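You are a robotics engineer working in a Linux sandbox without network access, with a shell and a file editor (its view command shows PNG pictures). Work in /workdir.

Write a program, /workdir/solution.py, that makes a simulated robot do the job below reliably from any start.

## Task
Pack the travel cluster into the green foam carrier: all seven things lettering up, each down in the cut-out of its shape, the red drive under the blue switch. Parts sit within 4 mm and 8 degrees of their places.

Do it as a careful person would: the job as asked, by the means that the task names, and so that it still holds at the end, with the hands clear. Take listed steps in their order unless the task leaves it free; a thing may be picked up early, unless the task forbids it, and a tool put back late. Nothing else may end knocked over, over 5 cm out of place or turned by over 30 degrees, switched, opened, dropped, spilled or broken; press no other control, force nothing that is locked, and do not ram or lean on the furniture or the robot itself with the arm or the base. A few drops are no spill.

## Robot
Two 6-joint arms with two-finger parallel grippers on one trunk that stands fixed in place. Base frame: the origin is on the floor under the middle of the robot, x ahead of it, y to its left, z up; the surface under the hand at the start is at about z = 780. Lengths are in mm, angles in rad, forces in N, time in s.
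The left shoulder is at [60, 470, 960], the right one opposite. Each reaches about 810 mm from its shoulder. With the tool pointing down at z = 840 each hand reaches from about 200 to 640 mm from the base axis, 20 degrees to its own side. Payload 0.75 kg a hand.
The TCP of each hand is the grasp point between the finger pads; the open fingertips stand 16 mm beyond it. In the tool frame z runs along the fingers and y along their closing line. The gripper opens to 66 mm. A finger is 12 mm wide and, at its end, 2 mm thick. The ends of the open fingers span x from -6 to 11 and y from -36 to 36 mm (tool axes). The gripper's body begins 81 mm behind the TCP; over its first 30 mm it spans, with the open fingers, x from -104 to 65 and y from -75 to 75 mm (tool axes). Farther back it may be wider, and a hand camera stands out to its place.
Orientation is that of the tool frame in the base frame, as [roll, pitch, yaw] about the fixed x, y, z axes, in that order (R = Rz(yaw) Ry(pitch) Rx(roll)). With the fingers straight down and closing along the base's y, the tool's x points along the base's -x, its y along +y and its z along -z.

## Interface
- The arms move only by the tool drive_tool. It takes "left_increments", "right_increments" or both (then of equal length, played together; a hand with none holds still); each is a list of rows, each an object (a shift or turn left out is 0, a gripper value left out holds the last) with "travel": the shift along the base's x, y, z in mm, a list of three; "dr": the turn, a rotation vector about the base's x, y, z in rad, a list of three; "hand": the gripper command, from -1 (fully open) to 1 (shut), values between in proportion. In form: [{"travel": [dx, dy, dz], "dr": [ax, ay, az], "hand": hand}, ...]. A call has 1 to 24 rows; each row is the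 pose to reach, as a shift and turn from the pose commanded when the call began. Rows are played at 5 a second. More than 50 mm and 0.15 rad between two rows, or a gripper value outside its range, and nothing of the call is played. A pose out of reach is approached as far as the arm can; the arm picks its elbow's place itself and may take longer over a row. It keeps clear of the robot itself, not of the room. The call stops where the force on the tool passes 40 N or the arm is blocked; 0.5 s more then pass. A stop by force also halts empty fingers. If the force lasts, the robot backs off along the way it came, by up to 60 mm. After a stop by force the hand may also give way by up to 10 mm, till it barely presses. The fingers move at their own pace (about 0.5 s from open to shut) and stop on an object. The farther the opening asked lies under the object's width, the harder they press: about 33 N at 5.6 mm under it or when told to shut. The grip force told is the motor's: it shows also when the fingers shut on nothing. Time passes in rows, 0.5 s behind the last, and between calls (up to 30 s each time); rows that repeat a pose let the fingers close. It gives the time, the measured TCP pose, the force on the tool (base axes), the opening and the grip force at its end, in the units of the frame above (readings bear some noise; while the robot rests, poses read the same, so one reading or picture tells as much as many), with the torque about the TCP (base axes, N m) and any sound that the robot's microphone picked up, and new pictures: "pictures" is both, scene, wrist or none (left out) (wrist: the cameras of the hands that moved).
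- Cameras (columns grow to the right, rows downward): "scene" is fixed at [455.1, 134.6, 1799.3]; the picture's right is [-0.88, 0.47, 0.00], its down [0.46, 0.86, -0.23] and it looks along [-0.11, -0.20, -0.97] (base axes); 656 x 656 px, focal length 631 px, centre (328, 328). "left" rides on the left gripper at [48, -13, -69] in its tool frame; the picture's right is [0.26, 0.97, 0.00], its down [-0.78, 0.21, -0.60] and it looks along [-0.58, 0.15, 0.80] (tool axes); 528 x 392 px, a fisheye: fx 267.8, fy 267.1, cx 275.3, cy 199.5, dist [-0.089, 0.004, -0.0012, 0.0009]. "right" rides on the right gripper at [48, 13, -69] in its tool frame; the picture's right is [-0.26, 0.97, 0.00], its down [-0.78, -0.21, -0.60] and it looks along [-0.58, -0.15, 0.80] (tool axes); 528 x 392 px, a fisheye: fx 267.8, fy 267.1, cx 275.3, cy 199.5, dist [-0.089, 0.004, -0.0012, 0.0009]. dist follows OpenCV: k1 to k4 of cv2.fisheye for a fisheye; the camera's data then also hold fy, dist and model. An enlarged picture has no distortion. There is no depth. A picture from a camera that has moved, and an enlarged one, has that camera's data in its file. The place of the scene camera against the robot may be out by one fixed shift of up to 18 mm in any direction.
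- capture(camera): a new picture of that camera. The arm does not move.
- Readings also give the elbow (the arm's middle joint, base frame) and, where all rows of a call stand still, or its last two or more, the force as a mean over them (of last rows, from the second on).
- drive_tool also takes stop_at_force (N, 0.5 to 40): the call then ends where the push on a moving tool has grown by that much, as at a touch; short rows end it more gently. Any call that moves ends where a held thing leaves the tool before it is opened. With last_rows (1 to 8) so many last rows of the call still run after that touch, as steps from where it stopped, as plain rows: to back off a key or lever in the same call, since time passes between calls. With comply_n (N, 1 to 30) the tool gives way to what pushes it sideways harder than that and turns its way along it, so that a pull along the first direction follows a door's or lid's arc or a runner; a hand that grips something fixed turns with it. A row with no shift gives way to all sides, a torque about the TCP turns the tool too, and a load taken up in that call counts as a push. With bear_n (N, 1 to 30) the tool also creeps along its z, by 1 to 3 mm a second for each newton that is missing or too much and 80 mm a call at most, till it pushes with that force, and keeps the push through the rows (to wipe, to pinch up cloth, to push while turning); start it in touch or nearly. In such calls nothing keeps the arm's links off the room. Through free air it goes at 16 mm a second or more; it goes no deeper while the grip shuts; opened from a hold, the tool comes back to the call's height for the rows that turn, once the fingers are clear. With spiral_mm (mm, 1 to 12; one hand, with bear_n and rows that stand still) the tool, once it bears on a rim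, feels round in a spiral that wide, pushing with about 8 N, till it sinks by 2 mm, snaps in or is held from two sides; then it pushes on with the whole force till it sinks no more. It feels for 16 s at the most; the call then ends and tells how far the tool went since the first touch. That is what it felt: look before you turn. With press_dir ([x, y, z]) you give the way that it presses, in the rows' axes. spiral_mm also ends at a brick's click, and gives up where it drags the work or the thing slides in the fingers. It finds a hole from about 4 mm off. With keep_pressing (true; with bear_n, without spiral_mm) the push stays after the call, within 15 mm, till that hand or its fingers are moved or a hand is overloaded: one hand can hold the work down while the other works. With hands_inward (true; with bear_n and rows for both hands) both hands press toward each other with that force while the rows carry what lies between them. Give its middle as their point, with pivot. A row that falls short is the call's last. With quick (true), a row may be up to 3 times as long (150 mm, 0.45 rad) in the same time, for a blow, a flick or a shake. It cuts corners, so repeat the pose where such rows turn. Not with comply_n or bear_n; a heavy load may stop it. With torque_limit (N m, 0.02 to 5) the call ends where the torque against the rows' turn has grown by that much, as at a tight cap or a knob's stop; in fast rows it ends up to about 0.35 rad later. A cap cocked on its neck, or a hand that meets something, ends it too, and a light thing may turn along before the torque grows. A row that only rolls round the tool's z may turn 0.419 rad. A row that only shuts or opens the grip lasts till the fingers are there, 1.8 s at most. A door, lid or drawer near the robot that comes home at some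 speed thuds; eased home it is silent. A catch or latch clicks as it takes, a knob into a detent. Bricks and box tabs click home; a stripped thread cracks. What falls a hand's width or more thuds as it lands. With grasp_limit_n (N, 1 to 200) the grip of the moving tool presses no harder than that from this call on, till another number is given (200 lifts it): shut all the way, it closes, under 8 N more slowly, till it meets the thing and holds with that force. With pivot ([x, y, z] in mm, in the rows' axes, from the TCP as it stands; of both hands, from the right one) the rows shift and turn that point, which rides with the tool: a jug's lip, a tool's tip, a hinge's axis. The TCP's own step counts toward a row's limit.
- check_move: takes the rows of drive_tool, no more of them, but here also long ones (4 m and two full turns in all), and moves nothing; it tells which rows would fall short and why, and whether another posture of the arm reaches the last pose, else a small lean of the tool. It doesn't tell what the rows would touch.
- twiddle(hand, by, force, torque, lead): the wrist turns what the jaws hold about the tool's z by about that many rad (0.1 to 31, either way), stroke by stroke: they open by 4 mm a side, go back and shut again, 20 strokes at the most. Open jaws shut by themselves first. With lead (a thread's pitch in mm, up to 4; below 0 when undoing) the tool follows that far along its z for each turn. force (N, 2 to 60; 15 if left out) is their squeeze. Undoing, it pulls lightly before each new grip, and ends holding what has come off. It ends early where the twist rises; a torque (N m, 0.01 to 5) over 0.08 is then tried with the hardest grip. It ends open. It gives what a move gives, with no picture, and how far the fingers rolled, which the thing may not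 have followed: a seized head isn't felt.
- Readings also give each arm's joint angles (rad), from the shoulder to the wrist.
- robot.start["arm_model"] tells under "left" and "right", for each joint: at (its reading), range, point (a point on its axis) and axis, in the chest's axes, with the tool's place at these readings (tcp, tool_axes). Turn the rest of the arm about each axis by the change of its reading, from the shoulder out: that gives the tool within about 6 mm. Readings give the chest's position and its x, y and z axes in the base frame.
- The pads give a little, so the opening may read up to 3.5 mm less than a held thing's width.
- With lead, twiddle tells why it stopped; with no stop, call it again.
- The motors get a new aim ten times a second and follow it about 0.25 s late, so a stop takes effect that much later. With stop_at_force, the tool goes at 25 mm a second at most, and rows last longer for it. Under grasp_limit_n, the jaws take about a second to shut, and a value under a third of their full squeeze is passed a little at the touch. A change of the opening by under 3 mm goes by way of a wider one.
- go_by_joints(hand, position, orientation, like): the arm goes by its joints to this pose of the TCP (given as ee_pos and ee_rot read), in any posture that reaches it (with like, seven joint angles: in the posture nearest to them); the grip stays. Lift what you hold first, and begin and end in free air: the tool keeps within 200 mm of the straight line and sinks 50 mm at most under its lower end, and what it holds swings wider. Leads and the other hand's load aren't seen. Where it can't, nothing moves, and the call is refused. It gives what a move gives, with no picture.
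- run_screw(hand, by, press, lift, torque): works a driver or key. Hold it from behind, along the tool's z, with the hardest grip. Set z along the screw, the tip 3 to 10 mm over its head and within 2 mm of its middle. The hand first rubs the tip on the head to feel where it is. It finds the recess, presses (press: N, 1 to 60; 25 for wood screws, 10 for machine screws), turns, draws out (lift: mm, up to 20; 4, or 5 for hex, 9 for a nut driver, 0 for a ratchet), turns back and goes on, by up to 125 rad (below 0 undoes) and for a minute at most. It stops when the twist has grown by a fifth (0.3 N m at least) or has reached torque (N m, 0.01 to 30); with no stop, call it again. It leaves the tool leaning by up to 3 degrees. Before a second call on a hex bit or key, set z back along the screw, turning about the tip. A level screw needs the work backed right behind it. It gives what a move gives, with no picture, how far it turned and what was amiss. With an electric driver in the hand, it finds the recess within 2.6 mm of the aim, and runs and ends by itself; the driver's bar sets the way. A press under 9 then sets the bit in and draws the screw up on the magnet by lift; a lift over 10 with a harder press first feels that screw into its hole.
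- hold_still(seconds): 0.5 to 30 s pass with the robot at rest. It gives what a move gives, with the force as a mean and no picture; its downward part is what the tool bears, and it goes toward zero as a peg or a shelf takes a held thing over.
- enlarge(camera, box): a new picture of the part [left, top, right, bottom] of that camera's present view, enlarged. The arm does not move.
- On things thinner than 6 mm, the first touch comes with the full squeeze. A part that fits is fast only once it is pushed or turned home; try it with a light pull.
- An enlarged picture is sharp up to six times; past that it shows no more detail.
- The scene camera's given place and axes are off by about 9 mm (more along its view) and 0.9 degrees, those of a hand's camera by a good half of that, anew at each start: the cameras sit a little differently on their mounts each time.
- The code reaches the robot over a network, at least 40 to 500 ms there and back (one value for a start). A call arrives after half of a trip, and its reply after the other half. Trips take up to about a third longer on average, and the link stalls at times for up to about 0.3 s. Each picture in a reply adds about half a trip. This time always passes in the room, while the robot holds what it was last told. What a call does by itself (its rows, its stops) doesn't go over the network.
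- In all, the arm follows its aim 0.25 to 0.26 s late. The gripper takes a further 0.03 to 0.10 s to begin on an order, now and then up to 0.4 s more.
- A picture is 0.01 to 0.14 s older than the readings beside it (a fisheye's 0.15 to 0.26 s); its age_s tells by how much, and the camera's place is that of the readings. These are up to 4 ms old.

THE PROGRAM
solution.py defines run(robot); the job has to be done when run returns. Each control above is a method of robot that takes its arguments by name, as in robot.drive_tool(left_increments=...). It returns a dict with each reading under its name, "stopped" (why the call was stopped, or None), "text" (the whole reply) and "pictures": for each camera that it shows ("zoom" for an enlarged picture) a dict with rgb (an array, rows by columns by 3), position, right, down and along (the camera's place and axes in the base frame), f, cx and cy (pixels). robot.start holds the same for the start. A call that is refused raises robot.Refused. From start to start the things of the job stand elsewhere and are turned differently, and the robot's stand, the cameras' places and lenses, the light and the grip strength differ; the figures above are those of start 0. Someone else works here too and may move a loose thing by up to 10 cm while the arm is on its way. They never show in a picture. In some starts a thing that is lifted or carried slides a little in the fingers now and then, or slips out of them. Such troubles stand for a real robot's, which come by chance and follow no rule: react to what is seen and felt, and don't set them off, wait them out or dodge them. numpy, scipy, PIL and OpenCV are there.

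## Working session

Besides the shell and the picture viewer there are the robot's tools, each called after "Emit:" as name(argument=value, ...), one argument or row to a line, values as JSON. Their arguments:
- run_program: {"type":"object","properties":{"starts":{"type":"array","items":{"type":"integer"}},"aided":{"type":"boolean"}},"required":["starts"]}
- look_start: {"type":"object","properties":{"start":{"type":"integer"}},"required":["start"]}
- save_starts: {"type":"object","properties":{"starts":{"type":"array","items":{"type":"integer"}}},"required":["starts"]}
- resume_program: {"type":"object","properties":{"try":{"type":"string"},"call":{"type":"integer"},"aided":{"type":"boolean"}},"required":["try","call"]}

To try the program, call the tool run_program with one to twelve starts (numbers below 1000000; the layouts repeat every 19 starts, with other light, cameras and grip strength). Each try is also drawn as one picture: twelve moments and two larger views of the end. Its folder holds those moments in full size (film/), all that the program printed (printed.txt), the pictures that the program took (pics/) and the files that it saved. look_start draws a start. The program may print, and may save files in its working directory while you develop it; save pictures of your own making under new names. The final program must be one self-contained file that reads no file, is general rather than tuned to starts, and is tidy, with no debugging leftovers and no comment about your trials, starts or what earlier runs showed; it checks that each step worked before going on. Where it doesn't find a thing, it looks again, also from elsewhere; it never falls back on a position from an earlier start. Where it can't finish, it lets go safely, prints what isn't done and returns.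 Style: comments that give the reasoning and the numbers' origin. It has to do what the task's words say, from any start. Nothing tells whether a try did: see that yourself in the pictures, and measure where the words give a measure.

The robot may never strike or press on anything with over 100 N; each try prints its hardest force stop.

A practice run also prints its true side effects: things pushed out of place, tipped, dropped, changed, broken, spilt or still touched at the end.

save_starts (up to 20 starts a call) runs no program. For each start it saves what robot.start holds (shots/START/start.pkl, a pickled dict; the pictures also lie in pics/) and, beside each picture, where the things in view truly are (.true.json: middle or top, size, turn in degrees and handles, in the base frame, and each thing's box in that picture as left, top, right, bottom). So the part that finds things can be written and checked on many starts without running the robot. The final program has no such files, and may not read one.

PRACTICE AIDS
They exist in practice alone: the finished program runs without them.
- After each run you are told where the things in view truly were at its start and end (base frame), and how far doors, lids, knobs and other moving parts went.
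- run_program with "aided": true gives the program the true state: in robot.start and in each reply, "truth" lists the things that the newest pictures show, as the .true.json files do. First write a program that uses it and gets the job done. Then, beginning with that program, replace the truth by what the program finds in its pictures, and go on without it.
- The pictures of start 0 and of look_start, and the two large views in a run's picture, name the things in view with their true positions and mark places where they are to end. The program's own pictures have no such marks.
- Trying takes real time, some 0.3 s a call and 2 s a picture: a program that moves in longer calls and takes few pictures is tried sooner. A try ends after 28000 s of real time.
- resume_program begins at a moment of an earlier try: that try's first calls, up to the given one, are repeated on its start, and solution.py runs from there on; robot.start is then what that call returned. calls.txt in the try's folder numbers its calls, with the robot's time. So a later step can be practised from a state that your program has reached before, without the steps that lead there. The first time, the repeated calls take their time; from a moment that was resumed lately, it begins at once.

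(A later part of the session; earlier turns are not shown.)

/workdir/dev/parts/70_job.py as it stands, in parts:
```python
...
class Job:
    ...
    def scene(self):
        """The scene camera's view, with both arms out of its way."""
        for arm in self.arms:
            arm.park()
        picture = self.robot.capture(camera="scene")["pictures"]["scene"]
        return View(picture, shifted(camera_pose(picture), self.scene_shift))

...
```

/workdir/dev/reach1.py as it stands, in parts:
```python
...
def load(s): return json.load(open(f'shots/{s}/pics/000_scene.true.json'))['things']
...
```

```bash
cd /workdir; for s in 98 95; do echo "--- $s"; grep -E "^==|^!!|inserted False" runs/026_start$s/log.txt | cut -c1-130; done; grep -B13 "a finger has met" runs/026_start98/log.txt | grep -v " S " | cut -c1-200 | head -75
```

```text
--- 98
== drag black charger [-26.2 -30.2   0. ] right lean -20 t=40 cpu=4 mem=183
!! a finger has met something on its way down
== drag black charger [-26.2 -30.2   0. ] right lean -20 t=82 cpu=8 mem=183
!! a finger has met something on its way down
== drag black charger [-26.2 -30.2   0. ] right lean -20 t=116 cpu=10 mem=183
!! a finger has met something on its way down
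== drag black charger [-26.1 -30.3   0. ] right lean -20 t=150 cpu=13 mem=183
!! a finger has met something on its way down
== drag black charger [-26.1 -30.3   0. ] right lean -20 t=181 cpu=16 mem=183
!! a finger has met something on its way down
== drag black charger [-26.1 -30.3   0. ] right lean -20 t=214 cpu=19 mem=183
!! a finger has met something on its way down
== drag black charger [-33.  -22.5   0. ] right lean -20 t=243 cpu=22 mem=183
== pack white node from [329.1 227.5 780. ] left lean -0 t=278 cpu=25 mem=342
!! the white node is no longer where it was
== pack yellow aerial from [ 372.8 -373.4  780. ] right lean -0 t=298 cpu=29 mem=342
== pack orange battery from [ 357.  -503.6  780. ] right lean -0 t=354 cpu=33 mem=342
== pack black charger from [ 553.2 -134.9  780. ] right lean 10 t=438 cpu=36 mem=342
== pack white node from [ 530.4 -297.3  780. ] right lean -20 t=502 cpu=40 mem=342
== drag carrier [ 0. 20.  0.] left lean -0 t=577 cpu=44 mem=365
== drag carrier [ 20. -40.   0.] left lean -0 t=610 cpu=46 mem=365
== pack red drive from [ 289.7 -173.2  780. ] right lean -10 t=647 cpu=48 mem=365
== drag carrier [-20.  40.   0.] left lean -0 t=722 cpu=51 mem=365
== pack blue switch from [500.3 220.5 780. ] left lean -26 t=761 cpu=53 mem=365
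!! the left arm was stopped: stopped in row 24 (left hand): the held thing left the tool; the commanded pose is now the measured o
== drag carrier [  0. -20.   0.] left lean -0 t=801 cpu=55 mem=365
== drag carrier [  0. -20.   0.] left lean -0 t=840 cpu=58 mem=365
== pack blue switch from [289.1  47.9 780. ] right lean -10 t=873 cpu=60 mem=366
== pack white node from [266.1 156.1 780. ] left lean 10 t=936 cpu=63 mem=366
!! All seven things are packed.
--- 95
== pack white node from [307.7 295.4 780. ] left lean -0 t=37 cpu=5 mem=187
== pack yellow aerial from [396.6 -54.6 780. ] left lean -20 t=123 cpu=8 mem=199
== pack white node from [ 496.9 -143.9  780. ] right lean -26 t=186 cpu=12 mem=199
== relay red drive from [ 335.2 -190.8  780. ] to [306. -32.] right lean -0 t=267 cpu=16 mem=199
== pack red drive from [306. -32. 780.] left lean -0 t=300 cpu=17 mem=199
!! the left arm was stopped: stopped in row 8 (left hand): the held thing left the tool; the commanded pose is now the measured on
== pack red drive from [307.2 -32.4 780. ] left lean 10 t=333 cpu=20 mem=200
== pack blue switch from [462.4 276.1 780. ] left lean -0 t=397 cpu=22 mem=200
== drag carrier [ -20. -140.  -30.] left lean -26 t=475 cpu=25 mem=206
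== pack orange battery from [ 461.3 -386.4  780. ] right lean -0 t=530 cpu=26 mem=206
== pack black charger from [ 331.7 -331.2  780. ] right lean -10 t=610 cpu=28 mem=206
!! the black charger is not down in its cut-out
== pack black charger from [ 532.  -120.8  801.2] right lean 10 t=676 cpu=30 mem=206
== drag carrier [ 25.6 140.7  29.7] left lean -26 t=752 cpu=32 mem=206
!! All seven things are packed.
  survey carrier [414.8 -45.7] -90.0 [('node', 329.0, 227.0, 780.0, 91), ('drive', 290.0, -173.0, 780.0, 81), ('aerial', 373.0, -373.0, 780.0, -7), ('charger', 582.0, -117.0, 780.0, 29), ('switch', 50
== drag black charger [-26.2 -30.2   0. ] right lean -20 t=40 cpu=4 mem=183
    go right [ 549.3 -128.3  867.9] miss [ 3.   5.6 14.7  1.2 -2.1  0.1] open 66.0 
      #5 W black charger at [ 581.5 -116.1  778.6] yaw 28.3 tilt 0.5 moved [-0.5  1.  -1.4  0.5  0.1 -1. ] q 1.00 111 n1
    go right [ 564.2 -122.   820.4] miss [ 1.2 -2.2  1.3  0.3 -0.2 -0.2] open 66.0 
      #6 W black charger at [ 581.8 -116.5  778.5] yaw 28.2 tilt 0.7 moved [ 0.1 -0.2 -0.1  0.4  0.6 -0.1] q 0.96 107 n1
    go right [ 564.7 -122.2  820.3] miss [-0.5 -2.2 -2.7 -0.1  0.5 -0.3] open 66.0 
    go right [ 573.2 -119.4  795.8] miss [ 0.8 -1.  -7.1 -0.2  0.7 -1.1] open 65.7 
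    go right [ 573.2 -119.4  795.8] miss [-0.9 -3.1 -5.8 -0.1  0.6 -1. ] open 65.4 T
!! a finger has met something on its way down
--
  survey carrier [414.8 -45.7] -90.0 [('node', 329.0, 227.0, 780.0, 91), ('drive', 290.0, -173.0, 780.0, 81), ('charger', 582.0, -117.0, 780.0, 29), ('aerial', 373.0, -373.0, 780.0, -6), ('switch', 50
== drag black charger [-26.2 -30.2   0. ] right lean -20 t=82 cpu=8 mem=183
    go right [ 549.3 -128.3  867.9] miss [ 7.2  3.9 16.9  1.7 -2.7  0.3] open 60.0 
      #8 W black charger at [ 581.  -115.9  778. ] yaw 28.5 tilt 0.7 moved [-0.8  1.4 -2.   0.7  0.3 -0.9] q 0.99 110 n1
    go right [ 563.9 -121.9  819.8] miss [-1.6  0.2 -1.6 -0.6  0.3 -0.3] open 60.0 
      #9 W black charger at [ 582.6 -117.2  778.4] yaw 28.1 tilt 0.4 moved [ 0.6 -1.6  0.4  0.2  0.3 -0.4] q 0.97 108 n1
    go right [ 573.8 -120.1  795.8] miss [-0.4  0.3 -6.2  0.1  0.3 -0.2] open 59.7 
    go right [ 573.8 -120.1  795.8] miss [-1.9 -0.7 -6.9  0.2  0.4 -0.4] open 59.4 T
!! a finger has met something on its way down
--
  survey carrier [414.8 -45.7] -90.0 [('node', 329.0, 227.0, 780.0, 91), ('drive', 290.0, -173.0, 780.0, 81), ('aerial', 373.0, -373.0, 780.0, -7), ('charger', 582.0, -117.0, 780.0, 29), ('switch', 50
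== drag black charger [-26.2 -30.2   0. ] right lean -20 t=116 cpu=10 mem=183
    go right [ 550.9 -127.4  867.9] miss [ 5.3  5.4 15.   1.5 -2.5  0.3] open 60.0 
      #11 W black charger at [ 581.2 -116.1  777.8] yaw 28.5 tilt 0.8 moved [-0.5  1.  -2.2  0.8  0.3 -1. ] q 0.99 110 n1
    go right [ 565.9 -121.3  819.7] miss [ 0.2 -1.  -0.5 -0.   0.1 -0.1] open 60.0 
      #12 W black charger at [ 582.1 -115.2  778.9] yaw 27.9 tilt 1.2 moved [ 1.   0.8  1.1  0.9  0.9 -0.6] q 0.95 105 n1
    go right [ 575.5 -117.3  796.3] miss [ 1.1 -3.3 -5.7 -0.2  0.6 -1.2] open 59.7 
    go right [ 575.5 -117.3  796.3] miss [ 0.8 -3.9 -5.4 -0.   0.2 -1.1] open 59.7 T
!! a finger has met something on its way down
--
  survey carrier [414.8 -45.7] -90.0 [('node', 329.0, 227.0, 780.0, 91), ('drive', 290.0, -173.0, 780.0, 80), ('charger', 583.0, -113.0, 780.0, 29), ('aerial', 373.0, -373.0, 780.0, -7), ('switch', 50
== drag black charger [-26.1 -30.3   0. ] right lean -20 t=150 cpu=13 mem=183
    go right [ 551.2 -123.9  867.9] miss [ 6.   4.6 13.   1.3 -2.5 -0. ] open 65.7 
      #14 W black charger at [ 581.5 -112.6  777.3] yaw 28.3 tilt 0.6 moved [-0.6  1.1 -2.7  0.6 -0.  -1.2] q 0.99 110 n1
    go right [ 566.  -117.6  819.1] miss [ 1.1  0.1  2.4  0.3 -0.2 -0.3] open 65.7 
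      #15 W black charger at [ 582.7 -114.3  778.9] yaw 27.9 tilt 0.5 moved [ 0.2 -1.7  1.6  0.3  0.4 -0.3] q 0.99 110 n1
    go right [ 575.7 -116.3  796.3] miss [ 1.  -1.9 -5.5  0.1  0.3 -0.8] open 65.4 
    go right [ 575.7 -116.3  796.3] miss [-1.5 -3.3 -5.7 -0.5  0.7 -0.7] open 65.4 T
!! a finger has met something on its way down
--
  survey carrier [414.8 -45.7] -90.0 [('node', 329.0, 227.0, 780.0, 91), ('drive', 290.0, -173.0, 780.0, 80), ('charger', 583.0, -113.0, 780.0, 29), ('aerial', 373.0, -373.0, 780.0, -7), ('switch', 50
== drag black charger [-26.1 -30.3   0. ] right lean -20 t=181 cpu=16 mem=183
    go right [ 547.8 -126.   867.9] miss [ 5.4  4.9 13.3  1.4 -2.1  0.2] open 59.7 
      #17 W black charger at [ 581.8 -113.1  777.2] yaw 28.0 tilt 0.4 moved [-0.6  0.6 -2.8  0.4 -0.  -1.4] q 1.00 111 n1
    go right [ 562.7 -119.9  819. ] miss [ 1.1  1.2  3.4 -0.1 -0.4 -0. ] open 59.7 
      #18 W black charger at [ 582.6 -114.   778.6] yaw 28.0 tilt 0.6 moved [ 0.3 -1.   1.4  0.4  0.5 -0.1] q 0.99 110 n1
    go right [ 572.2 -117.9  796. ] miss [-0.6 -0.6 -5.7 -0.   0.2 -0.7] open 59.4 
    go right [ 572.2 -117.9  796. ] miss [-2.4 -1.8 -5.8 -0.1  0.7 -0.7] open 59.1 T
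!! a finger has met something on its way down
--
  survey carrier [414.8 -45.7] -90.0 [('node', 329.0, 227.0, 780.0, 91), ('drive', 290.0, -173.0, 780.0, 81), ('aerial', 373.0, -373.0, 780.0, -7), ('charger', 583.0, -113.0, 780.0, 29), ('switch', 50
== drag black charger [-26.1 -30.3   0. ] right lean -20 t=214 cpu=19 mem=183
    go right [ 547.8 -125.9  867.9] miss [ 4.5  4.  14.6  1.3 -2.3  0.5] open 66.0 
      #20 W black charger at [ 581.8 -112.9  777.2] yaw 28.1 tilt 0.4 moved [-0.5  0.7 -2.8  0.4 -0.1 -1.2] q 0.98 109 n1
    go right [ 562.7 -119.7  819.1] miss [ 1.6 -0.9  0.6  0.  -0.3  0. ] open 66.0 
      #21 W black charger at [ 582.6 -113.7  778.5] yaw 28.2 tilt 1.3 moved [ 0.4 -0.9  1.2  1.   0.8  0.1] q 0.99 110 n1
    go right [ 564.1 -120.7  820.3] miss [0.1 0.3 0.6 0.1 0.  0. ] open 66.0 
    go right [ 572.5 -117.9  795.8] miss [-0.7 -0.9 -6.  -0.4  0.4 -0.8] open 65.7 
    go right [ 572.5 -117.9  795.8] miss [-1.2 -1.5 -5.7  0.   0.5 -0.9] open 65.4 T
!! a finger has met something on its way down
```

```bash
cd /workdir/runs; cat > ../dev/ends.py <<'EOF'
import sys, cv2, numpy as np, glob, pickle
# the carrier in the last scene picture that each run took, enlarged
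ims=[]
for r in sys.argv[2:]:
    f=sorted(glob.glob(r+'/pics/*scene.png'))[-1]; im=cv2.imread(f)
    import json; c=json.load(open(f[:-4]+'.json'))
    b,g,rr=[x.astype(float)+8 for x in cv2.split(cv2.GaussianBlur(im,(0,0),1.5))]
    m=np.uint8(b/rr>1.25); n,lab,st,cen=cv2.connectedComponentsWithStats(m)
    k=1+np.argmin(np.abs(st[1:,4]-2100)); x,y=np.clip(cen[k].astype(int),135,520)
    im=cv2.resize(im[y-135:y+135,x-135:x+135],(490,490),interpolation=cv2.INTER_CUBIC)
    cv2.putText(im,r.split('/')[-1],(4,18),0,0.6,(255,255,255),2); ims.append(im)
n=int(sys.argv[1])
while len(ims)%n: ims.append(ims[0]*0)
cv2.imwrite('/tmp/a.png',np.vstack([np.hstack(ims[i:i+n]) for i in range(0,len(ims),n)]))
EOF
python3 ../dev/ends.py 4 026_start*
```

```text
(no output)
```

View /tmp/a.png

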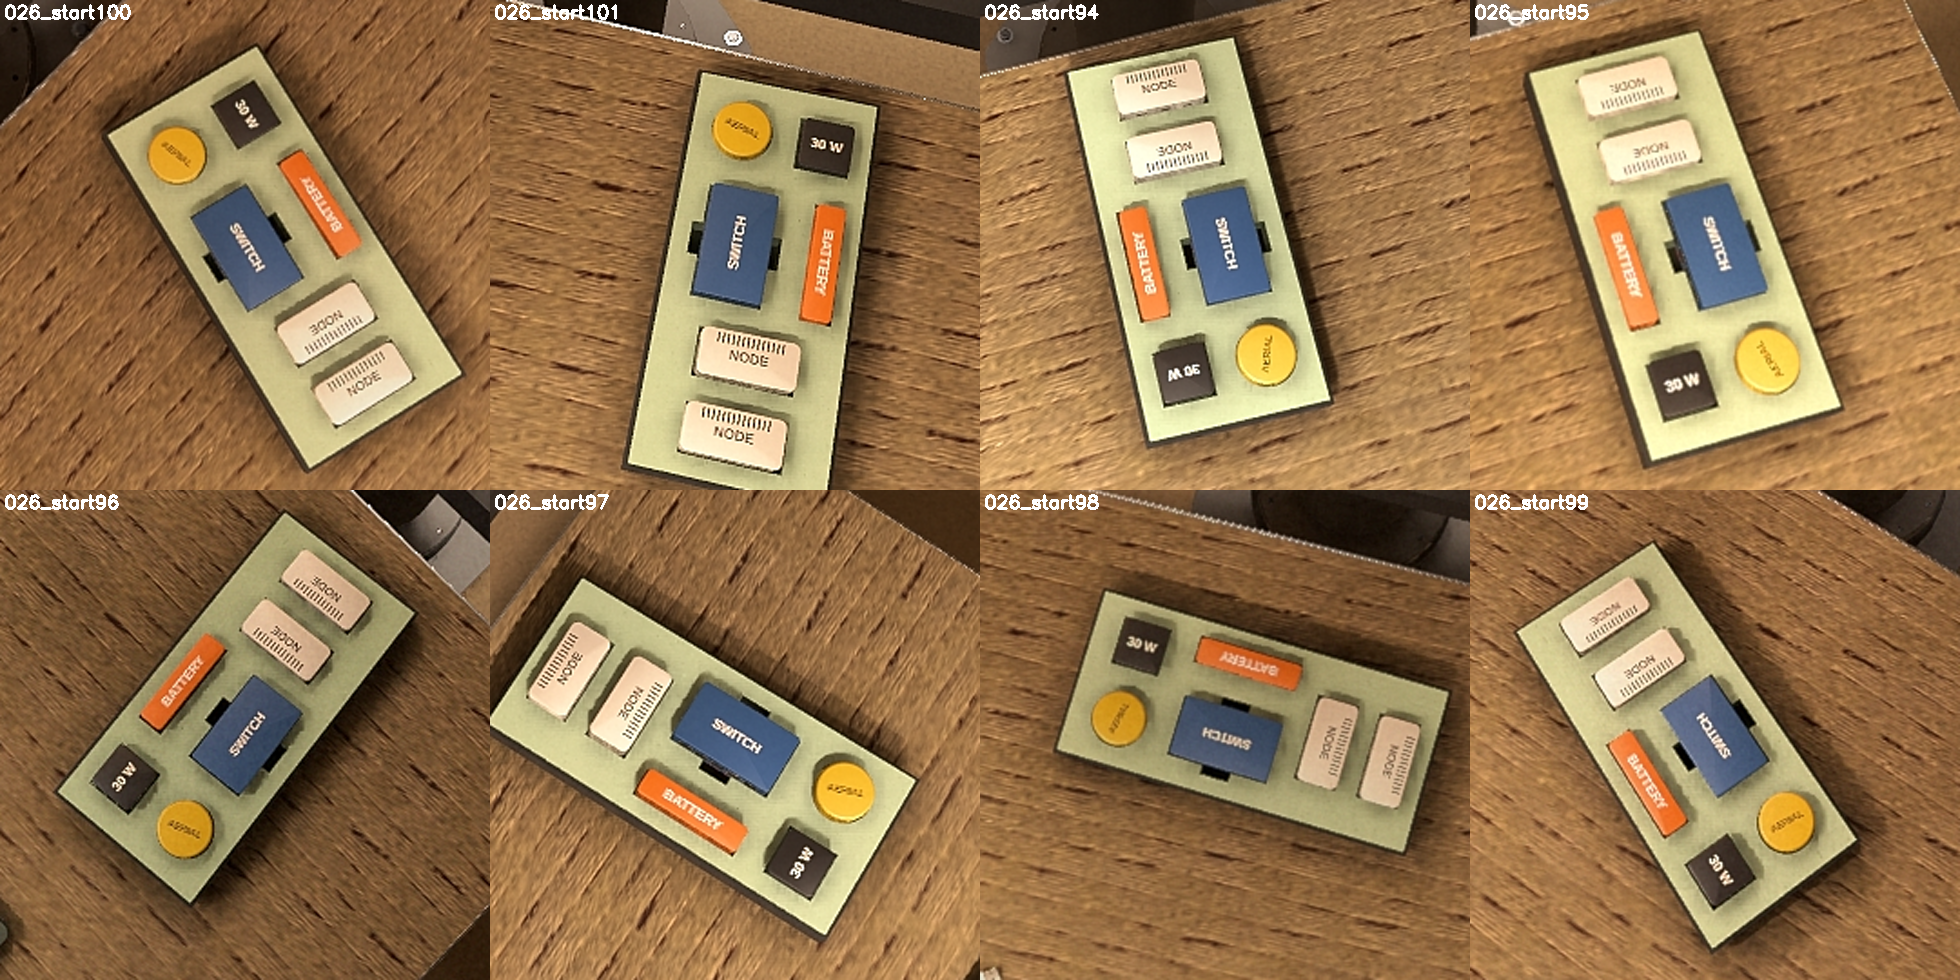

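```bash
cd /workdir/dev; cat parts/50_hand.py; cat mk.sh
```

```text
# ---------------------------------------------------------------- the hand's poses and its room

PAD = np.array([4.2, 0, FINGERTIP])    # the middle between the fingertips, in the tool frame
# From enlarged side views: a finger from the tip up (z, thickness, least x, greatest x), then the
# front edges of the fingers' rail, of the housing on the hand's back and of the camera.
FINGER_PROFILE = [(16, 2, -1, 9), (11, 4, -3, 10), (6, 7, -4, 11), (0, 10, -7, 12), (-8, 13, -10, 14),
                  (-20, 19, -14, 16), (-40, 28, -21, 20)]
FINGER_SKIN = np.array([(x, y, z) for z, thick, *xs in FINGER_PROFILE for x in xs for y in (0, thick)])
BODY = np.array([(x, y, -78) for x in (-24, 34) for y in (-77, -50, 50, 77)]
                + [(x, y, z) for x, z in [(-104, -92), (-85, -98), (60, -68)] for y in np.linspace(-28, 28, 5)])


def hand_points(opening):
    return np.vstack([finger(FINGER_SKIN, side, opening) for side in (-1, 1)] + [BODY])


def hand_pose(point, heading, lean):
    """The tool with its fingertips at a point, leaning about the line that they close along.

    With a lean below 0 the wrist goes the way that the camera faces, and the camera comes to look
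    from straight above; the other way it soon sees too little of what lies under the hand."""
    rot = about(2, heading) @ about(1, -lean) @ np.diag([-1.0, 1, -1])
    return pose(rot, point - rot @ PAD)


def backed(m, by):
    return shifted(m, -by * m[..., :3, 2])


def pinch(top, depth, heading, lean):
    """The tool round the middle of a top face, the 10 mm wide tips reaching `depth` under it."""
    return backed(hand_pose(top, heading, lean), -(depth - 5 * abs(np.sin(lean))) / np.cos(lean))


def grip_on(kind, lean):
    """The tool in a thing's frame. The cut-outs leave no finger room, so only what stays above
    them is held: 10 mm, or 8 mm of the drive, which goes in under the foam's top."""
    return pinch(UP * kind.height, 8 if kind is DRIVE else 10, 0.0, lean)


def turning_grip(lie):
    """The tool in a lie's frame for a quarter turn. The hand holds the end that is or comes uppermost.

    It leans one way while the thing lies, and by the rest of 90 degrees the other way while it stands,
    so that its body stays 30 mm over the table both times. A round thing is held across its middle."""
    if lie is lie.flat.on_end:
        return lie.flat_pose @ turning_grip(lie.flat.blank)
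    end = 8 if lie.round else lie.length / 2 - 6
    return pinch(np.array([end, 0, lie.height]), min(lie.height - 4, 15), 0.0, (-29 if lie.length > 60 else -35) * DEG)


def opening_for(width):
    return min(width + 16, FULL_OPENING)


def hook_tilts(kind):
    """The slopes along and across a thing that put the far ends of its edges 8 mm higher."""
    return np.array([0, 18 * DEG]) if kind.round else np.minimum(8 / kind.size[:2], 16 * DEG)


def low_corners(kind):
    """The corners that a thing may lead with, as the signs of their x and y."""
    return np.array([(0, 1), (0, -1)] if kind.round else [(1, 1), (1, -1), (-1, 1), (-1, -1)])


def hooked(kind, corner, inset, depth, share):
    """A thing over its cut-out with one lower corner `depth` down in it and `inset` off the walls.

    The arms stop about 2 mm off their aim, more than the clearance. Tilted (share 1), the corner
    enters although the rest still overhangs, and the walls then lead the thing to its place."""
    half, rise = kind.size[:2] / 2, hook_tilts(kind) * np.array(share)
    rot = turn([-corner[1] * rise[1], corner[0] * rise[0], 0])
    return pose(rot, np.r_[corner * (half + CLEARANCE - np.array(inset)), -depth] - rot @ np.r_[corner * half, 0])


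def upright(kind, seen):
    """A seen pose set level about its top's middle."""
    return level(*(apply(seen, UP * kind.height) - UP * kind.height), yaw_of(seen))


def gap_to(points, kind, at):
    """How far each set of points (..., n, 3) stays beside or above a level thing at pose(s) `at`."""
    local = apply(inverse(at), points)
    beside = norm(np.maximum(np.abs(local[..., :2]) - kind.size[:2] / 2 + kind.radius, 0)) - kind.radius
    return np.maximum(beside, local[..., 2] - kind.height).min(-1, initial=99)


def footprint(kind):
    return along_edges(rounded_ring(kind.length, kind.width, kind.radius, 0), 10.0)[0]


def slanted_grips(kind):
    """(cost, tool, opening): grips that only straddle a thing, and so reach farther than a square one.

    The fingers may meet it askew and off its middle, and one may be higher than the other."""
    ends = max(kind.length / 2 - 20, 0)
    for lean, skew, roll, along, opening in itertools.product(
            (0, -20, -30, -38), range(-40, 41, 10), range(-18, 19, 6), (-ends, 0, ends),
            (opening_for(kind.width), FULL_OPENING)):
        tool = pose(about(2, skew * DEG) @ about(0, roll * DEG), [along, 0, 0]) @ hand_pose(0, 0, lean * DEG)
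        fingers = apply(tool, hand_points(opening)[:-len(BODY)]).reshape(2, -1, 3)
        lowest = fingers[..., 2].min(1)
        # The lower fingertip comes to 2 mm over the table, and the hand's middle to the thing's top.
        shift = UP * (2 - lowest.min())
        shift += about(2, skew * DEG)[:, 1] * np.tan(roll * DEG) * (0.8 * kind.height - shift[2])
        if lowest.max() + shift[2] < kind.height - 5 and gap_to(fingers + shift, kind, np.eye(4)).min() > 4:
            yield (roll / 6) ** 2 + (skew / 20) ** 2 + (lean / 25) ** 2 + abs(along) / 20, shifted(tool, shift), opening
#!/bin/bash
cd /workdir/dev; cat parts/[1-9]*.py "$@" > ../solution.py; python3 -m py_compile ../solution.py && wc -l ../solution.py
```

```bash
cd /workdir/dev; cat parts/70_job.py
```

```text
# ---------------------------------------------------------------- the job

GOOD = 0.62                              # a right fit's quality is 0.75 to 1, a wrong one's under 0.55
CLOSE = spread(1.5, 6.0, 1.2, 0.7)       # as near to a pose as the joints' slip lets a hand settle
INSET, HOOK_DEPTH = 4.5, 5.5             # of the low corner: each over twice the 2 mm that a hand errs
OVERRUN = -2.5                           # an aim this far into a wall makes the soft arm rest on it lightly
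# The way into a cut-out, as the low corner's insets from the end wall and the side wall, and the
# shares of the two tilts: corner in, to the end wall, long edge down, to the side wall.
STAGES = [((INSET, INSET), (1, 1)), ((OVERRUN, INSET), (1, 1)), ((-1.5, INSET), (0, 1)), ((-1, OVERRUN), (0, 1))]


def same_place(piece, other, within):
    return piece.kind.flat is other.kind.flat and norm((piece.pose - other.pose)[:2, 3]) < within


def by_lettering(view, piece, seen):
    """A piece as its lettering shows it to lie.

    If one on its end is laid down the wrong way, two more turns mend that, unless it has four like sides."""
    kind, flat = piece.kind, piece.kind.flat
    if kind is flat or kind is flat.blank:
        return Piece(flat if lettered(view, flat, seen) else flat.blank, piece.pose)
    if kind.length == kind.width and not lettered(view, flat, seen @ kind.flat_pose):
        return Piece(kind, piece.pose @ level(0, 0, 0, np.pi / 2))
    return piece


def bodies(pieces):
    return [apply(at, kind.hull) for kind, at in pieces]


class Job:
    """Makes the planner's steps, and keeps the layout true by looking."""

    def __init__(self, robot):
        self.robot, self.layout = robot, Layout()
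        # The last two come of a picture or a layout that leaves a sum nothing to work on.
        self.troubles = (Trouble, robot.Refused, ValueError, cv2.error)
        self.arms = [Arm(robot, side) for side in ("left", "right")]
        self.planner = Planner(self.arms, self.layout)
        self.scene_shift = np.zeros(3)     # the scene camera's true place less its given one
        self.sighted = []                  # loose pieces as a hand camera last saw them
        self.fallen = set()                # kinds that have left the fingers unplanned, and may lie on any face
        self.mistaken = []                 # those that a hand camera did not find at their places

    # ------------------------------------------------------------ looking

    def scene(self):
        """The scene camera's view, with both arms out of its way."""
        for arm in self.arms:
            arm.park()
        picture = self.robot.capture(camera="scene")["pictures"]["scene"]
        return View(picture, shifted(camera_pose(picture), self.scene_shift))

    def overlook(self, arm, point, height):
        """A hand camera's view of a point from a height, or from as near to it as the arm gets."""
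        out = unit((point - arm.chain.shoulder) * [1, 1, 0])
        poses = [hand_pose(point + UP * height - back * out, np.arctan2(out[1], out[0]), lean * DEG)
                 for back in range(0, 400, 20) for lean in (15, 0)]
        arm.travel(max(poses, key=lambda m: min(arm.slack(m), 30)), FULL_OPENING)
        return arm.look(empty=True)

    def calibrate(self):
        """Find the carrier. Its level top then tells how the scene camera and each hand err."""
        seen = best_fit(find_carrier(self.scene(), None, 350, spread(7, 15, 0.7, 4)) for _ in range(3))
        if seen.quality < GOOD:
            views = (self.overlook(arm, np.array([x, 0, FOAM_TOP]), 200) for x in (400, 550) for arm in self.arms)
            seen = best_fit(find_carrier(view, None, 350, spread(15, 10, 3, 6)) for view in views)
        if seen.quality < GOOD:
            raise Trouble("the carrier is not to be seen")
        rough, places = level(*seen.pose[:2, 3], FOAM_TOP, yaw_of(seen.pose)), []
        for arm in self.arms:
            for along, height in ((0, 150), (-80, 110), (80, 110)):
                view = self.overlook(arm, apply(rough, [along, 0, 0]), height)
                near = find_carrier(view, rough, 120, spread(15, 10, 3, 6))
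                if near.quality > GOOD and near.count > 120:
                    places.append(arm.correct(near.pose, FOAM_TOP, yaw_of(rough))[:3, 3])
                    break
            arm.park()
        place = np.mean(places, 0) if places else rough[:3, 3]
        self.scene_shift = place - seen.pose[:3, 3]
        self.layout.carrier, self.layout.edges = level(*place, yaw_of(rough)), find_table(self.scene())

    def pieces_in(self, view, kinds, middle, reach):
        """The loose things of some kinds in a view, the surest first."""
        layout, found = self.layout, []
        view = view.without(bodies(layout.packed_pieces(layout.carrier)))
        for kind in [shape for kind in kinds for shape in (kind.shapes if kind in self.fallen else [kind])]:
            for score, at in search_thing(view, kind, middle, reach, layout.edges)[:6]:
                doubt = spread(8, 2, 1, 8) if view.bend is None else spread(10, 8, 3, 12)
                if layout.on_carrier(at):     # it lies higher than the search took it to
                    at, doubt = view.at_height(at, FOAM_TOP - 6), spread(10, 8, 10, 12)
                near_arm = min(norm((at[:3, 3] - arm.chain.shoulder)[:2]) for arm in self.arms) < 790
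                if near_arm and layout.overhang(at[None, :3, 3]) < (55 if view.bend is None else 110):
                    seen = best_fit(fit_thing(view, kind, start, doubt) for start in nudged(at, 8, 0)[:3])
                    if seen.quality > 0.5 and score + seen.share > 1.15:
                        at = upright(kind, seen.pose)     # at a picture's rim, its distance may be 20 mm out
                        at = at if layout.on_carrier(at) else view.at_height(at, TABLE)
                        found.append((score + seen.share, Piece(kind, at)))
        found = [piece for _, piece in sorted(found, key=lambda pair: -pair[0])]
        return [piece for rank, piece in enumerate(found)
                if not any(same_place(piece, other, 35) for other in found[:rank])]

    def missing(self):
        """The kinds of the things that are neither packed nor found, with their counts."""
        wanted = Counter(pocket.kind for pocket in POCKETS if pocket not in self.layout.packed)
        return wanted - Counter(piece.kind.flat for piece in self.layout.loose)

    def add(self, piece):
        """Take a piece into the layout, unless none is missing or a surer one lies at that place."""
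        taken = any(same_place(piece, other, 45) or gap_to(piece.pose[None, :3, 3], *other) < 8
                    for other in self.layout.loose)
        if self.missing()[piece.kind.flat] and not taken:
            self.layout.loose.append(piece)
            return True
        return False

    def survey(self):
        """Where everything lies now; anything may have been moved since the last look."""
        layout, view = self.layout, self.scene()
        seen = find_carrier(view, layout.carrier, 250, spread(7, 4, 0.7, 4), layout.packed)
        if seen.quality > GOOD:
            layout.carrier = level(*seen.pose[:2, 3], FOAM_TOP, yaw_of(seen.pose))
            for pocket in [pocket for pocket in layout.packed if pocket is not DRIVE_POCKET]:
                top = apply(seen.pose @ pocket.floor, footprint(pocket.kind) * 0.7 + UP * pocket.kind.height)
                found, visible = view.from_above(view.shows(pocket.kind.colour), top[None])
                if found.sum() < 0.2 * visible.sum():
                    layout.packed.remove(pocket)
        layout.loose = []
        for piece in self.pieces_in(view, self.missing(), np.array([450, 0]), 620):
            if not any(same_place(piece, other, 12) for other in self.mistaken):
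                # A hand camera's sight is the better one, where both tell of the same place.
                self.add(next((other for other in self.sighted if same_place(piece, other, 35)), piece))
        for piece in self.sighted:
            self.add(piece)
        for (x, y), arm in itertools.product([(320, 130), (520, 130), (320, 400), (520, 400)], self.arms):
            if self.missing():
                point = np.array([x, y * np.sign(arm.chain.shoulder[1]), TABLE])
                close = self.overlook(arm, point, 210).without(bodies(layout.loose), 8)
                self.sighted += filter(self.add, self.pieces_in(close, self.missing(), point, 260))
                arm.park()
        if layout.home is None:
            layout.note_start()
        points = grid((500, 0), 600, 4, TABLE + 8)
        other, _ = view.without(bodies(layout.pieces()), 7).from_above(1 - view.shows("wood"), points)
        other = cv2.morphologyEx(np.uint8(other > 0.6), cv2.MORPH_OPEN, np.ones((3, 3)))    # less the grain
        points = points[::2, ::2][other[::2, ::2] > 0]
        layout.clutter = points[beyond(points, layout.edges) < -12]

    def see_piece(self, arm, kind, at, close):
        """A thing's pose as the hand's camera sees it. If it doesn't lie as expected, a new plan is due."""
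        view, layout = arm.look(empty=True), self.layout
        on_carrier = layout.on_carrier(at)
        if on_carrier:
            seen = best_fit(fit_thing(view, kind, start, spread(7, 8, 10, 10), self.rim_height(kind))
                            for start in nudged(at, 9, 12))
        else:
            doubt = spread(5, 5, 3, 5) if close else spread(11, 9, 3, 12)
            seen = best_fit(fit_thing(view, kind, start, doubt) for start in nudged(at, 8, 0)[:3])
        found = [] if seen.quality > 0.8 else self.pieces_in(view, [kind.flat], at[:3, 3], 140)
        found += [Piece(kind, upright(kind, seen.pose))] if seen.quality > GOOD else []
        if not found:
            self.mistaken.append(Piece(kind, at))
            raise Trouble(f"the {kind.name} is no longer where it was")
        lie, found = min(found, key=lambda piece: norm((piece.pose - at)[:2, 3]))
        lie, found = by_lettering(view, Piece(lie, like(lie, found, at)), seen.pose if seen.quality > 0.8 else found)
        if lie is not kind or norm((found - at)[:2, 3]) > 22 or abs(wrap(yaw_of(found) - yaw_of(at))) > 15 * DEG:
            self.sighted.append(Piece(lie, found if on_carrier else raised(found, TABLE - found[2, 3])))
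            raise Trouble(f"the {kind.name} lies otherwise than was planned for")
        # A hand that leans far may be 8 degrees off its reading, and has little room for that.
        return seen.pose if kind is not kind.flat and seen.quality > 0.8 and not on_carrier else found

    @staticmethod
    def rim_height(kind):
        return FOAM_TOP + (DRIVE_POCKET.rim[2, 3] if kind is DRIVE else 0)

    def see_carrier(self, arm, view, close, others=()):
        """Renew the carrier's pose, and what is known of the arm's errors, if the view tells them."""
        layout = self.layout
        view = view.without(bodies(others))
        if close:
            seen = best_fit(fit_carrier(view, layout.carrier, spread(by, 3, 1, 1.5), layout.packed) for by in (3, 7))
        else:
            seen = find_carrier(view, layout.carrier, 130, spread(10, 8, 3, 5), layout.packed)
        good = seen.quality > GOOD and tilt_of(seen.pose) < 8 * DEG
        if good:
            layout.carrier = arm.correct(seen.pose, FOAM_TOP)
        elif not close:
            raise Trouble("the carrier is no longer where it was")
        return layout.carrier

    def see_load(self, arm, view, sunk_to=-np.inf):
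        """Renew the held thing's pose in the fingers, where it may have slid. Tells if it was seen."""
        if not arm.holds:
            raise Trouble(f"the {arm.load.name} has slipped out")
        # In the shade of a cut-out the outline is unsure, so a pose is kept while the lettering stays put.
        still = np.sum(lettering(view, arm.load, arm.pose @ arm.held) * arm.mark) > 0.85
        if still and (sunk_to > TABLE or arm.sure > 0.95):
            return True
        seen = best_fit(fit_thing(view, arm.load, start, spread(3.5, 4, 5, 4), sunk_to)
                        for start in nudged(arm.pose @ arm.held, 8, 12)[:1 if still else None])
        if seen.quality > (arm.sure if still else GOOD):
            arm.held, arm.sure = inverse(arm.pose) @ seen.pose, seen.quality
            arm.mark = lettering(view, arm.load, seen.pose)
        return still or seen.quality > GOOD

    def watch(self, arm, close=True, sunk_to=-np.inf):
        """Look at the held thing and the carrier in one picture; gives the thing in the carrier's frame."""
        view = arm.look()
        self.see_load(arm, view, sunk_to)
        self.see_carrier(arm, view, close, [Piece(arm.load, arm.pose @ arm.held)])
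        return inverse(self.layout.carrier) @ arm.pose @ arm.held

    def check_seat(self, arm, pocket):
        """Count a thing as packed only if it is seen down in its cut-out."""
        layout, kind, view = self.layout, pocket.kind, arm.look()
        if pocket in layout.packed:
            layout.packed.remove(pocket)
        seat = layout.carrier @ pocket.floor
        seen = best_fit(fit_thing(view, kind, start, spread(4, 7, 7, 4), self.rim_height(kind))
                        for start in nudged(raised(seat, 2), 8, 12))
        if seen.quality < 0.45:
            raise Trouble(f"the {kind.name} is not to be seen in its cut-out")
        in_tool = inverse(arm.pose) @ seen.pose
        seat = self.see_carrier(arm, view, True, [Piece(kind, seen.pose)]) @ pocket.floor
        off = inverse(seat) @ arm.pose @ in_tool
        # With one edge on the rim, the middle stands half the cut-out's depth too high.
        if apply(off, footprint(kind))[:, 2].max() > 8 or norm(off[:2, 3]) > 12:
            self.sighted.append(Piece(kind, upright(kind, seat @ off)))
            raise Trouble(f"the {kind.name} is not down in its cut-out")
        if seen.quality > GOOD and not lettered(view, kind, seen.pose):
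            self.sighted.append(Piece(kind.blank, upright(kind, seat @ off)))
            raise Trouble(f"the {kind.name} is not lettering up")
        layout.packed.append(pocket)

    # ------------------------------------------------------------ moving things

    def take_hold(self, grip, at, see, lowest=-np.inf):
        """Shut the fingers on something; see(at, close) gives its pose from a new picture."""
        arm = grip.arm

        def tool():
            return raised(at @ grip.tool, max(0, lowest - apply(at @ grip.tool, hand_points(grip.opening))[:, 2].min()))

        arm.travel(backed(tool(), 75), grip.opening)
        at = see(at, False)
        arm.go(backed(tool(), 26), step=15)
        at = see(at, True)
        arm.settle(backed(tool(), 26), spread(2.5, 7, 2, 2), 2)
        arm.go(tool(), step=8)
        if abs(arm.miss(tool())[2]) > 2.5:
            arm.go(tool(), step=4, touching=arm.miss(tool())[2] < 0)
        if arm.miss(tool())[2] < -4.5 or norm(arm.miss(tool())[:2]) > 8:
            raise Trouble("a finger has met something on its way down")
        in_tool = inverse(arm.pose) @ at
        arm.grip(0)
        if arm.opening < grip.width - 5:
            raise Trouble("the fingers have shut on nothing")
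        return in_tool

    def take(self, piece, grip):
        """Take hold of a loose piece; gives its pose in the tool frame."""
        arm, kind, lowest = grip.arm, piece.kind, -np.inf
        self.sighted = [other for other in self.sighted if not same_place(piece, other, 45)]
        if self.layout.on_carrier(piece.pose):
            lowest = self.rim_height(kind) + 1
            grip = grip._replace(opening=min(grip.opening, kind.width + 10))
        return self.take_hold(grip, piece.pose, lambda at, close: self.see_piece(arm, kind, at, close), lowest)

    def lift(self, piece, grip):
        """Raise a piece a little and look at it. One that is held by under 4.5 mm is put back."""
        arm = grip.arm
        arm.held, arm.load, arm.held_width, arm.mark = self.take(piece, grip), piece.kind, grip.width, 0.0
        lay = arm.pose @ arm.held
        arm.go(raised(arm.pose, 22), step=10)
        seen = self.see_load(arm, arm.look())
        bite = piece.kind.height - apply(inverse(arm.held), PAD)[2]
        if not seen or bite < 4.5 or abs(arm.opening - piece.kind.width) > 5:
            lowest = [apply(at, piece.kind.hull)[:, 2].min() for at in (lay, arm.pose @ arm.held)]
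            arm.go(raised(arm.pose, lowest[0] - lowest[1] - 2), step=6, touching=True)
            arm.let_go(10)
            self.fallen.add(piece.kind.flat)
            raise Trouble(f"the {piece.kind.name} doesn't sit well in the fingers")

    def set_down(self, arm, spots):
        """Set the held thing down on the first of these spots that the hand gets to with ease."""
        kind, layout = arm.load, self.layout
        poses = (spots[:, None] @ kind.like_turns).reshape(-1, 4, 4)
        tools = poses @ inverse(arm.held)
        costs = reach_cost(arm, tools) + np.repeat(np.arange(len(spots)), len(kind.like_turns)) / 100
        costs += np.abs(arm.chain.solve(tools)[:, 5] - arm.angles[5]) / 3
        some = np.argsort(costs)[:200]
        costs = costs[some] + self.planner.low_costs(arm, tools[some], arm.held_width + 12, layout.pieces())
        spot = poses[some[costs.argmin()]]
        arm.travel(raised(spot @ inverse(arm.held), 25))
        self.see_load(arm, arm.look())
        arm.settle(raised(spot @ inverse(arm.held), 25), spread(4, 8, 2, 4), 2)
        arm.go(raised(spot @ inverse(arm.held), -4), step=8, touching=True)
        self.sighted.append(Piece(kind, spot))
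        self.keep_over([Piece(kind, spot)] + layout.loose)
        arm.let_go(12)

    def keep_over(self, pieces):
        """Things on their ends stand higher than the hands' usual way."""
        for arm in self.arms:
            arm.travel_height = max([TRAVEL_HEIGHT] + [TABLE + kind.height + 35 for kind, _ in pieces])

    def way_in(self, arm, pocket, tried):
        """The turn in the cut-out and the corner to lead with that suit the arm and the neighbours."""
        kind, layout, ways = pocket.kind, self.layout, []
        others = [piece for piece in layout.packed_pieces(layout.carrier) if piece.kind is not DRIVE]
        for rim, corner in itertools.product(pocket.rim @ kind.like_turns, low_corners(kind)):
            tools = layout.carrier @ rim @ np.array([hooked(kind, corner, *stage) for stage in (
                (INSET, -55, 1), (OVERRUN, HOOK_DEPTH, 1), (0, 10, 0))]) @ inverse(arm.held)
            points = apply(tools, hand_points(kind.width))
            cost = (room_cost(points, others).max()
                    + room_cost(points[:, -len(BODY):] - UP * 8, [carrier_piece(layout.carrier)]).max()
                    + max(35 - arm.slack(tools).min(), 0) / 3 + NEVER * (arm.slack(tools).min() < 3)
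                    + abs(arm.chain.solve(tools[0])[5] - arm.angles[5]) / 2
                    + tilt_of(tools[1] @ np.diag([1, -1, -1, 1])) / (15 * DEG) + 3 * tried.count(tuple(corner)))
            ways.append((cost, rim, corner))
        cost, rim, corner = min(ways, key=lambda way: way[0])
        if cost >= NEVER:
            raise Trouble(f"the {arm.side} arm does not get to the cut-out of the {kind.name}")
        tried.append(tuple(corner))
        return rim, corner

    def insert(self, arm, pocket, rim, corner):
        """Hook a corner in, slide it to the walls and lower the rest. Tells if all edges are in."""
        kind, height = pocket.kind, self.rim_height(pocket.kind)
        half = kind.size[:2] / 2

        def tool(inset, depth, share=1.0):
            return self.layout.carrier @ rim @ hooked(kind, corner, inset, depth, share) @ inverse(arm.held)

        arm.travel(tool(INSET, height - FOAM_TOP - 42))
        self.watch(arm, close=False)
        arm.go(tool(INSET, -9), step=12)
        self.watch(arm)
        arm.settle(tool(INSET, -9), CLOSE, 3)
        depth = HOOK_DEPTH
        for insets, share in STAGES[:1] + STAGES[3:] if kind.round else STAGES:
            at_wall = (np.array(insets) < 0) & (corner != 0)
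            for _ in range(3):
                arm.go(tool(insets, depth, share), step=4, touching=True)
                low = apply(inverse(rim) @ self.watch(arm, sunk_to=height), np.r_[corner * half, 0])
                gaps = half + CLEARANCE - corner * low[:2]
                if low[2] > -2 and gaps.min() < -1:     # it is up on the rim
                    return False
                if low[2] > -3.5:     # the shoulder's friction holds it high
                    depth = min(depth + 2, 10)
                if low[2] < -2.5 and (gaps < 1.5 + HOOK_DEPTH * hook_tilts(kind) / 2)[at_wall].all():
                    break
        # The drive goes in less far, as the fingers have to follow it into the narrow notch.
        depth = 7 if kind is DRIVE else 11
        arm.go(tool((-1, -2), depth, (0, 0.6)), tool(-1, depth, 0), step=4, touching=True)
        for _ in range(2):
            under = apply(inverse(rim) @ self.watch(arm, sunk_to=height), footprint(kind))[:, 2]
            if under.max() < -1 and under.mean() < -3:
                return True
            arm.go(tool(-1, depth, 0), step=3, touching=True)
        return False

    def pack(self, arm, pocket):
        """The fingers open only once the thing is seen within its cut-out; it sinks the rest by itself."""
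        tried = []
        while not self.insert(arm, pocket, *self.way_in(arm, pocket, tried)):
            arm.go(raised(arm.pose, 20), step=8)
            if len(tried) == 3:
                raise Trouble(f"the {pocket.kind.name} does not go into its cut-out")
        arm.let_go(6 if pocket is DRIVE_POCKET else 10)
        self.check_seat(arm, pocket)

    def carry(self, step):
        """Make a Carry or a Turn."""
        arm, kind = step.grip.arm, step.piece.kind
        self.lift(step.piece, step.grip)
        self.layout.loose = self.layout.loose_but(step.piece)
        if isinstance(step, Turn):
            arm.held = arm.held @ step.grip.tool @ inverse(turning_grip(kind)) @ kind.next_pose
            arm.load, arm.mark = kind.next, 0.0
            self.fallen.add(kind.flat)
            self.set_down(arm, step.spot[None])
        elif step.pocket:
            self.pack(arm, step.pocket)
        else:
            self.planner.set_downs[kind] += 1
            self.set_down(arm, step.spot[None])

    def drag(self, piece, grip, goal):
        """Slide a loose piece, or the carrier, along the table."""
        arm, layout = grip.arm, self.layout
        planned = piece.pose if piece else layout.carrier

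        def see(_, close):
            if norm((self.see_carrier(arm, arm.look(empty=True), close) - planned)[:2, 3]) > 25:
                raise Trouble("the carrier lies elsewhere than was planned for")
            return layout.carrier

        held = self.take(piece, grip) if piece else self.take_hold(grip, planned, see)
        # The way was planned among things as the scene camera saw them, so it is kept as a shift.
        begin, step = arm.pose @ held, difference(goal, planned)
        way = [pose(about(2, step[5] * share) @ begin[:3, :3], begin[:3, 3] + step[:3] * share * [1, 1, 0])
               for share in np.linspace(0, 1, 7)[1:]]
        arm.haul(arm.pose, *[at @ inverse(held) for at in way if arm.slack(at @ inverse(held)) > 0])
        end = arm.pose @ held
        arm.let_go(FULL_OPENING if piece else 10)
        if not piece:
            layout.carrier = level(*end[:2, 3], FOAM_TOP, yaw_of(end))
            off = difference(self.see_carrier(arm, arm.look(empty=True), False), way[-1])
            if grip.name[0] in layout.packed:
                self.check_seat(arm, grip.name[0])
            if norm(off[:2]) > 25 or abs(off[5]) > 12 * DEG:
                raise Trouble("the carrier has not followed the hand")

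    def recover(self, arm):
        """After a trouble: set down what is still held, and get the hand clear."""
        for _ in range(3):
            try:
                if arm.holds:
                    spots = self.planner.spots(arm.load, self.layout.pieces())
                    self.set_down(arm, spots[np.argsort(norm(spots[:, :2, 3] - arm.pose[:2, 3]))])
                elif arm.load or arm.pose[2, 3] < arm.travel_height:
                    arm.let_go(8)
                return arm.park()
            except self.troubles as trouble:
                print("while clearing the hand:", trouble)

    def attempt(self, step):
        """Make a step. If it fails, the hand is cleared and the planner learns to prefer another grip."""
        arm = step.grip.arm
        self.planner.drags_in_row = self.planner.drags_in_row + 1 if step.piece is None else 0
        self.keep_over(self.layout.loose)
        try:
            if isinstance(step, Drag):
                self.drag(*step)
            else:
                self.carry(step)
            arm.park()
        except self.troubles as trouble:
            print(trouble)
            self.planner.setbacks[step.grip.name] += 1
            if arm.load:
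                self.fallen.add(arm.load.flat)
            self.recover(arm)

    def work(self):
        """One step after each survey, so that every plan starts from what is really there."""
        layout, idle = self.layout, 0
        self.calibrate()
        for _ in range(40):     # seven things, with room for set-downs, drags and slips
            self.survey()
            step = self.planner.next_step() if layout.loose else None
            if step is not None:
                self.attempt(step)
            elif len(layout.packed) < len(POCKETS) and idle < 3:
                # Nothing can be done as things seem to lie: by turns, doubt the scene camera and the hands'.
                self.mistaken = [] if idle % 2 else self.mistaken + layout.loose
                self.sighted, self.planner.drags_in_row, idle = [], 0, idle + 1
            else:
                return

    def put_carrier_back(self):
        """Slide the carrier back till it is well within 5 cm and 30 degrees of where it stood."""
        for _ in range(4):
            step = self.planner.way_home() if self.layout.astray(self.layout.carrier) > 0.8 else None
            if step is None:
                return
            self.attempt(step)
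            self.survey()


def run(robot):
    job = Job(robot)
    layout = job.layout
    try:
        job.work()
        job.put_carrier_back()
    except job.troubles as trouble:
        print(trouble)
        for arm in job.arms:
            job.recover(arm)
    left = [pocket.kind.name for pocket in POCKETS if pocket not in layout.packed]
    print("Not packed: " + ", ".join(left) if left else "All seven things are packed.")
    if layout.home is not None and layout.astray(layout.carrier) > 1:
        print("The carrier is not back where it stood.")
```

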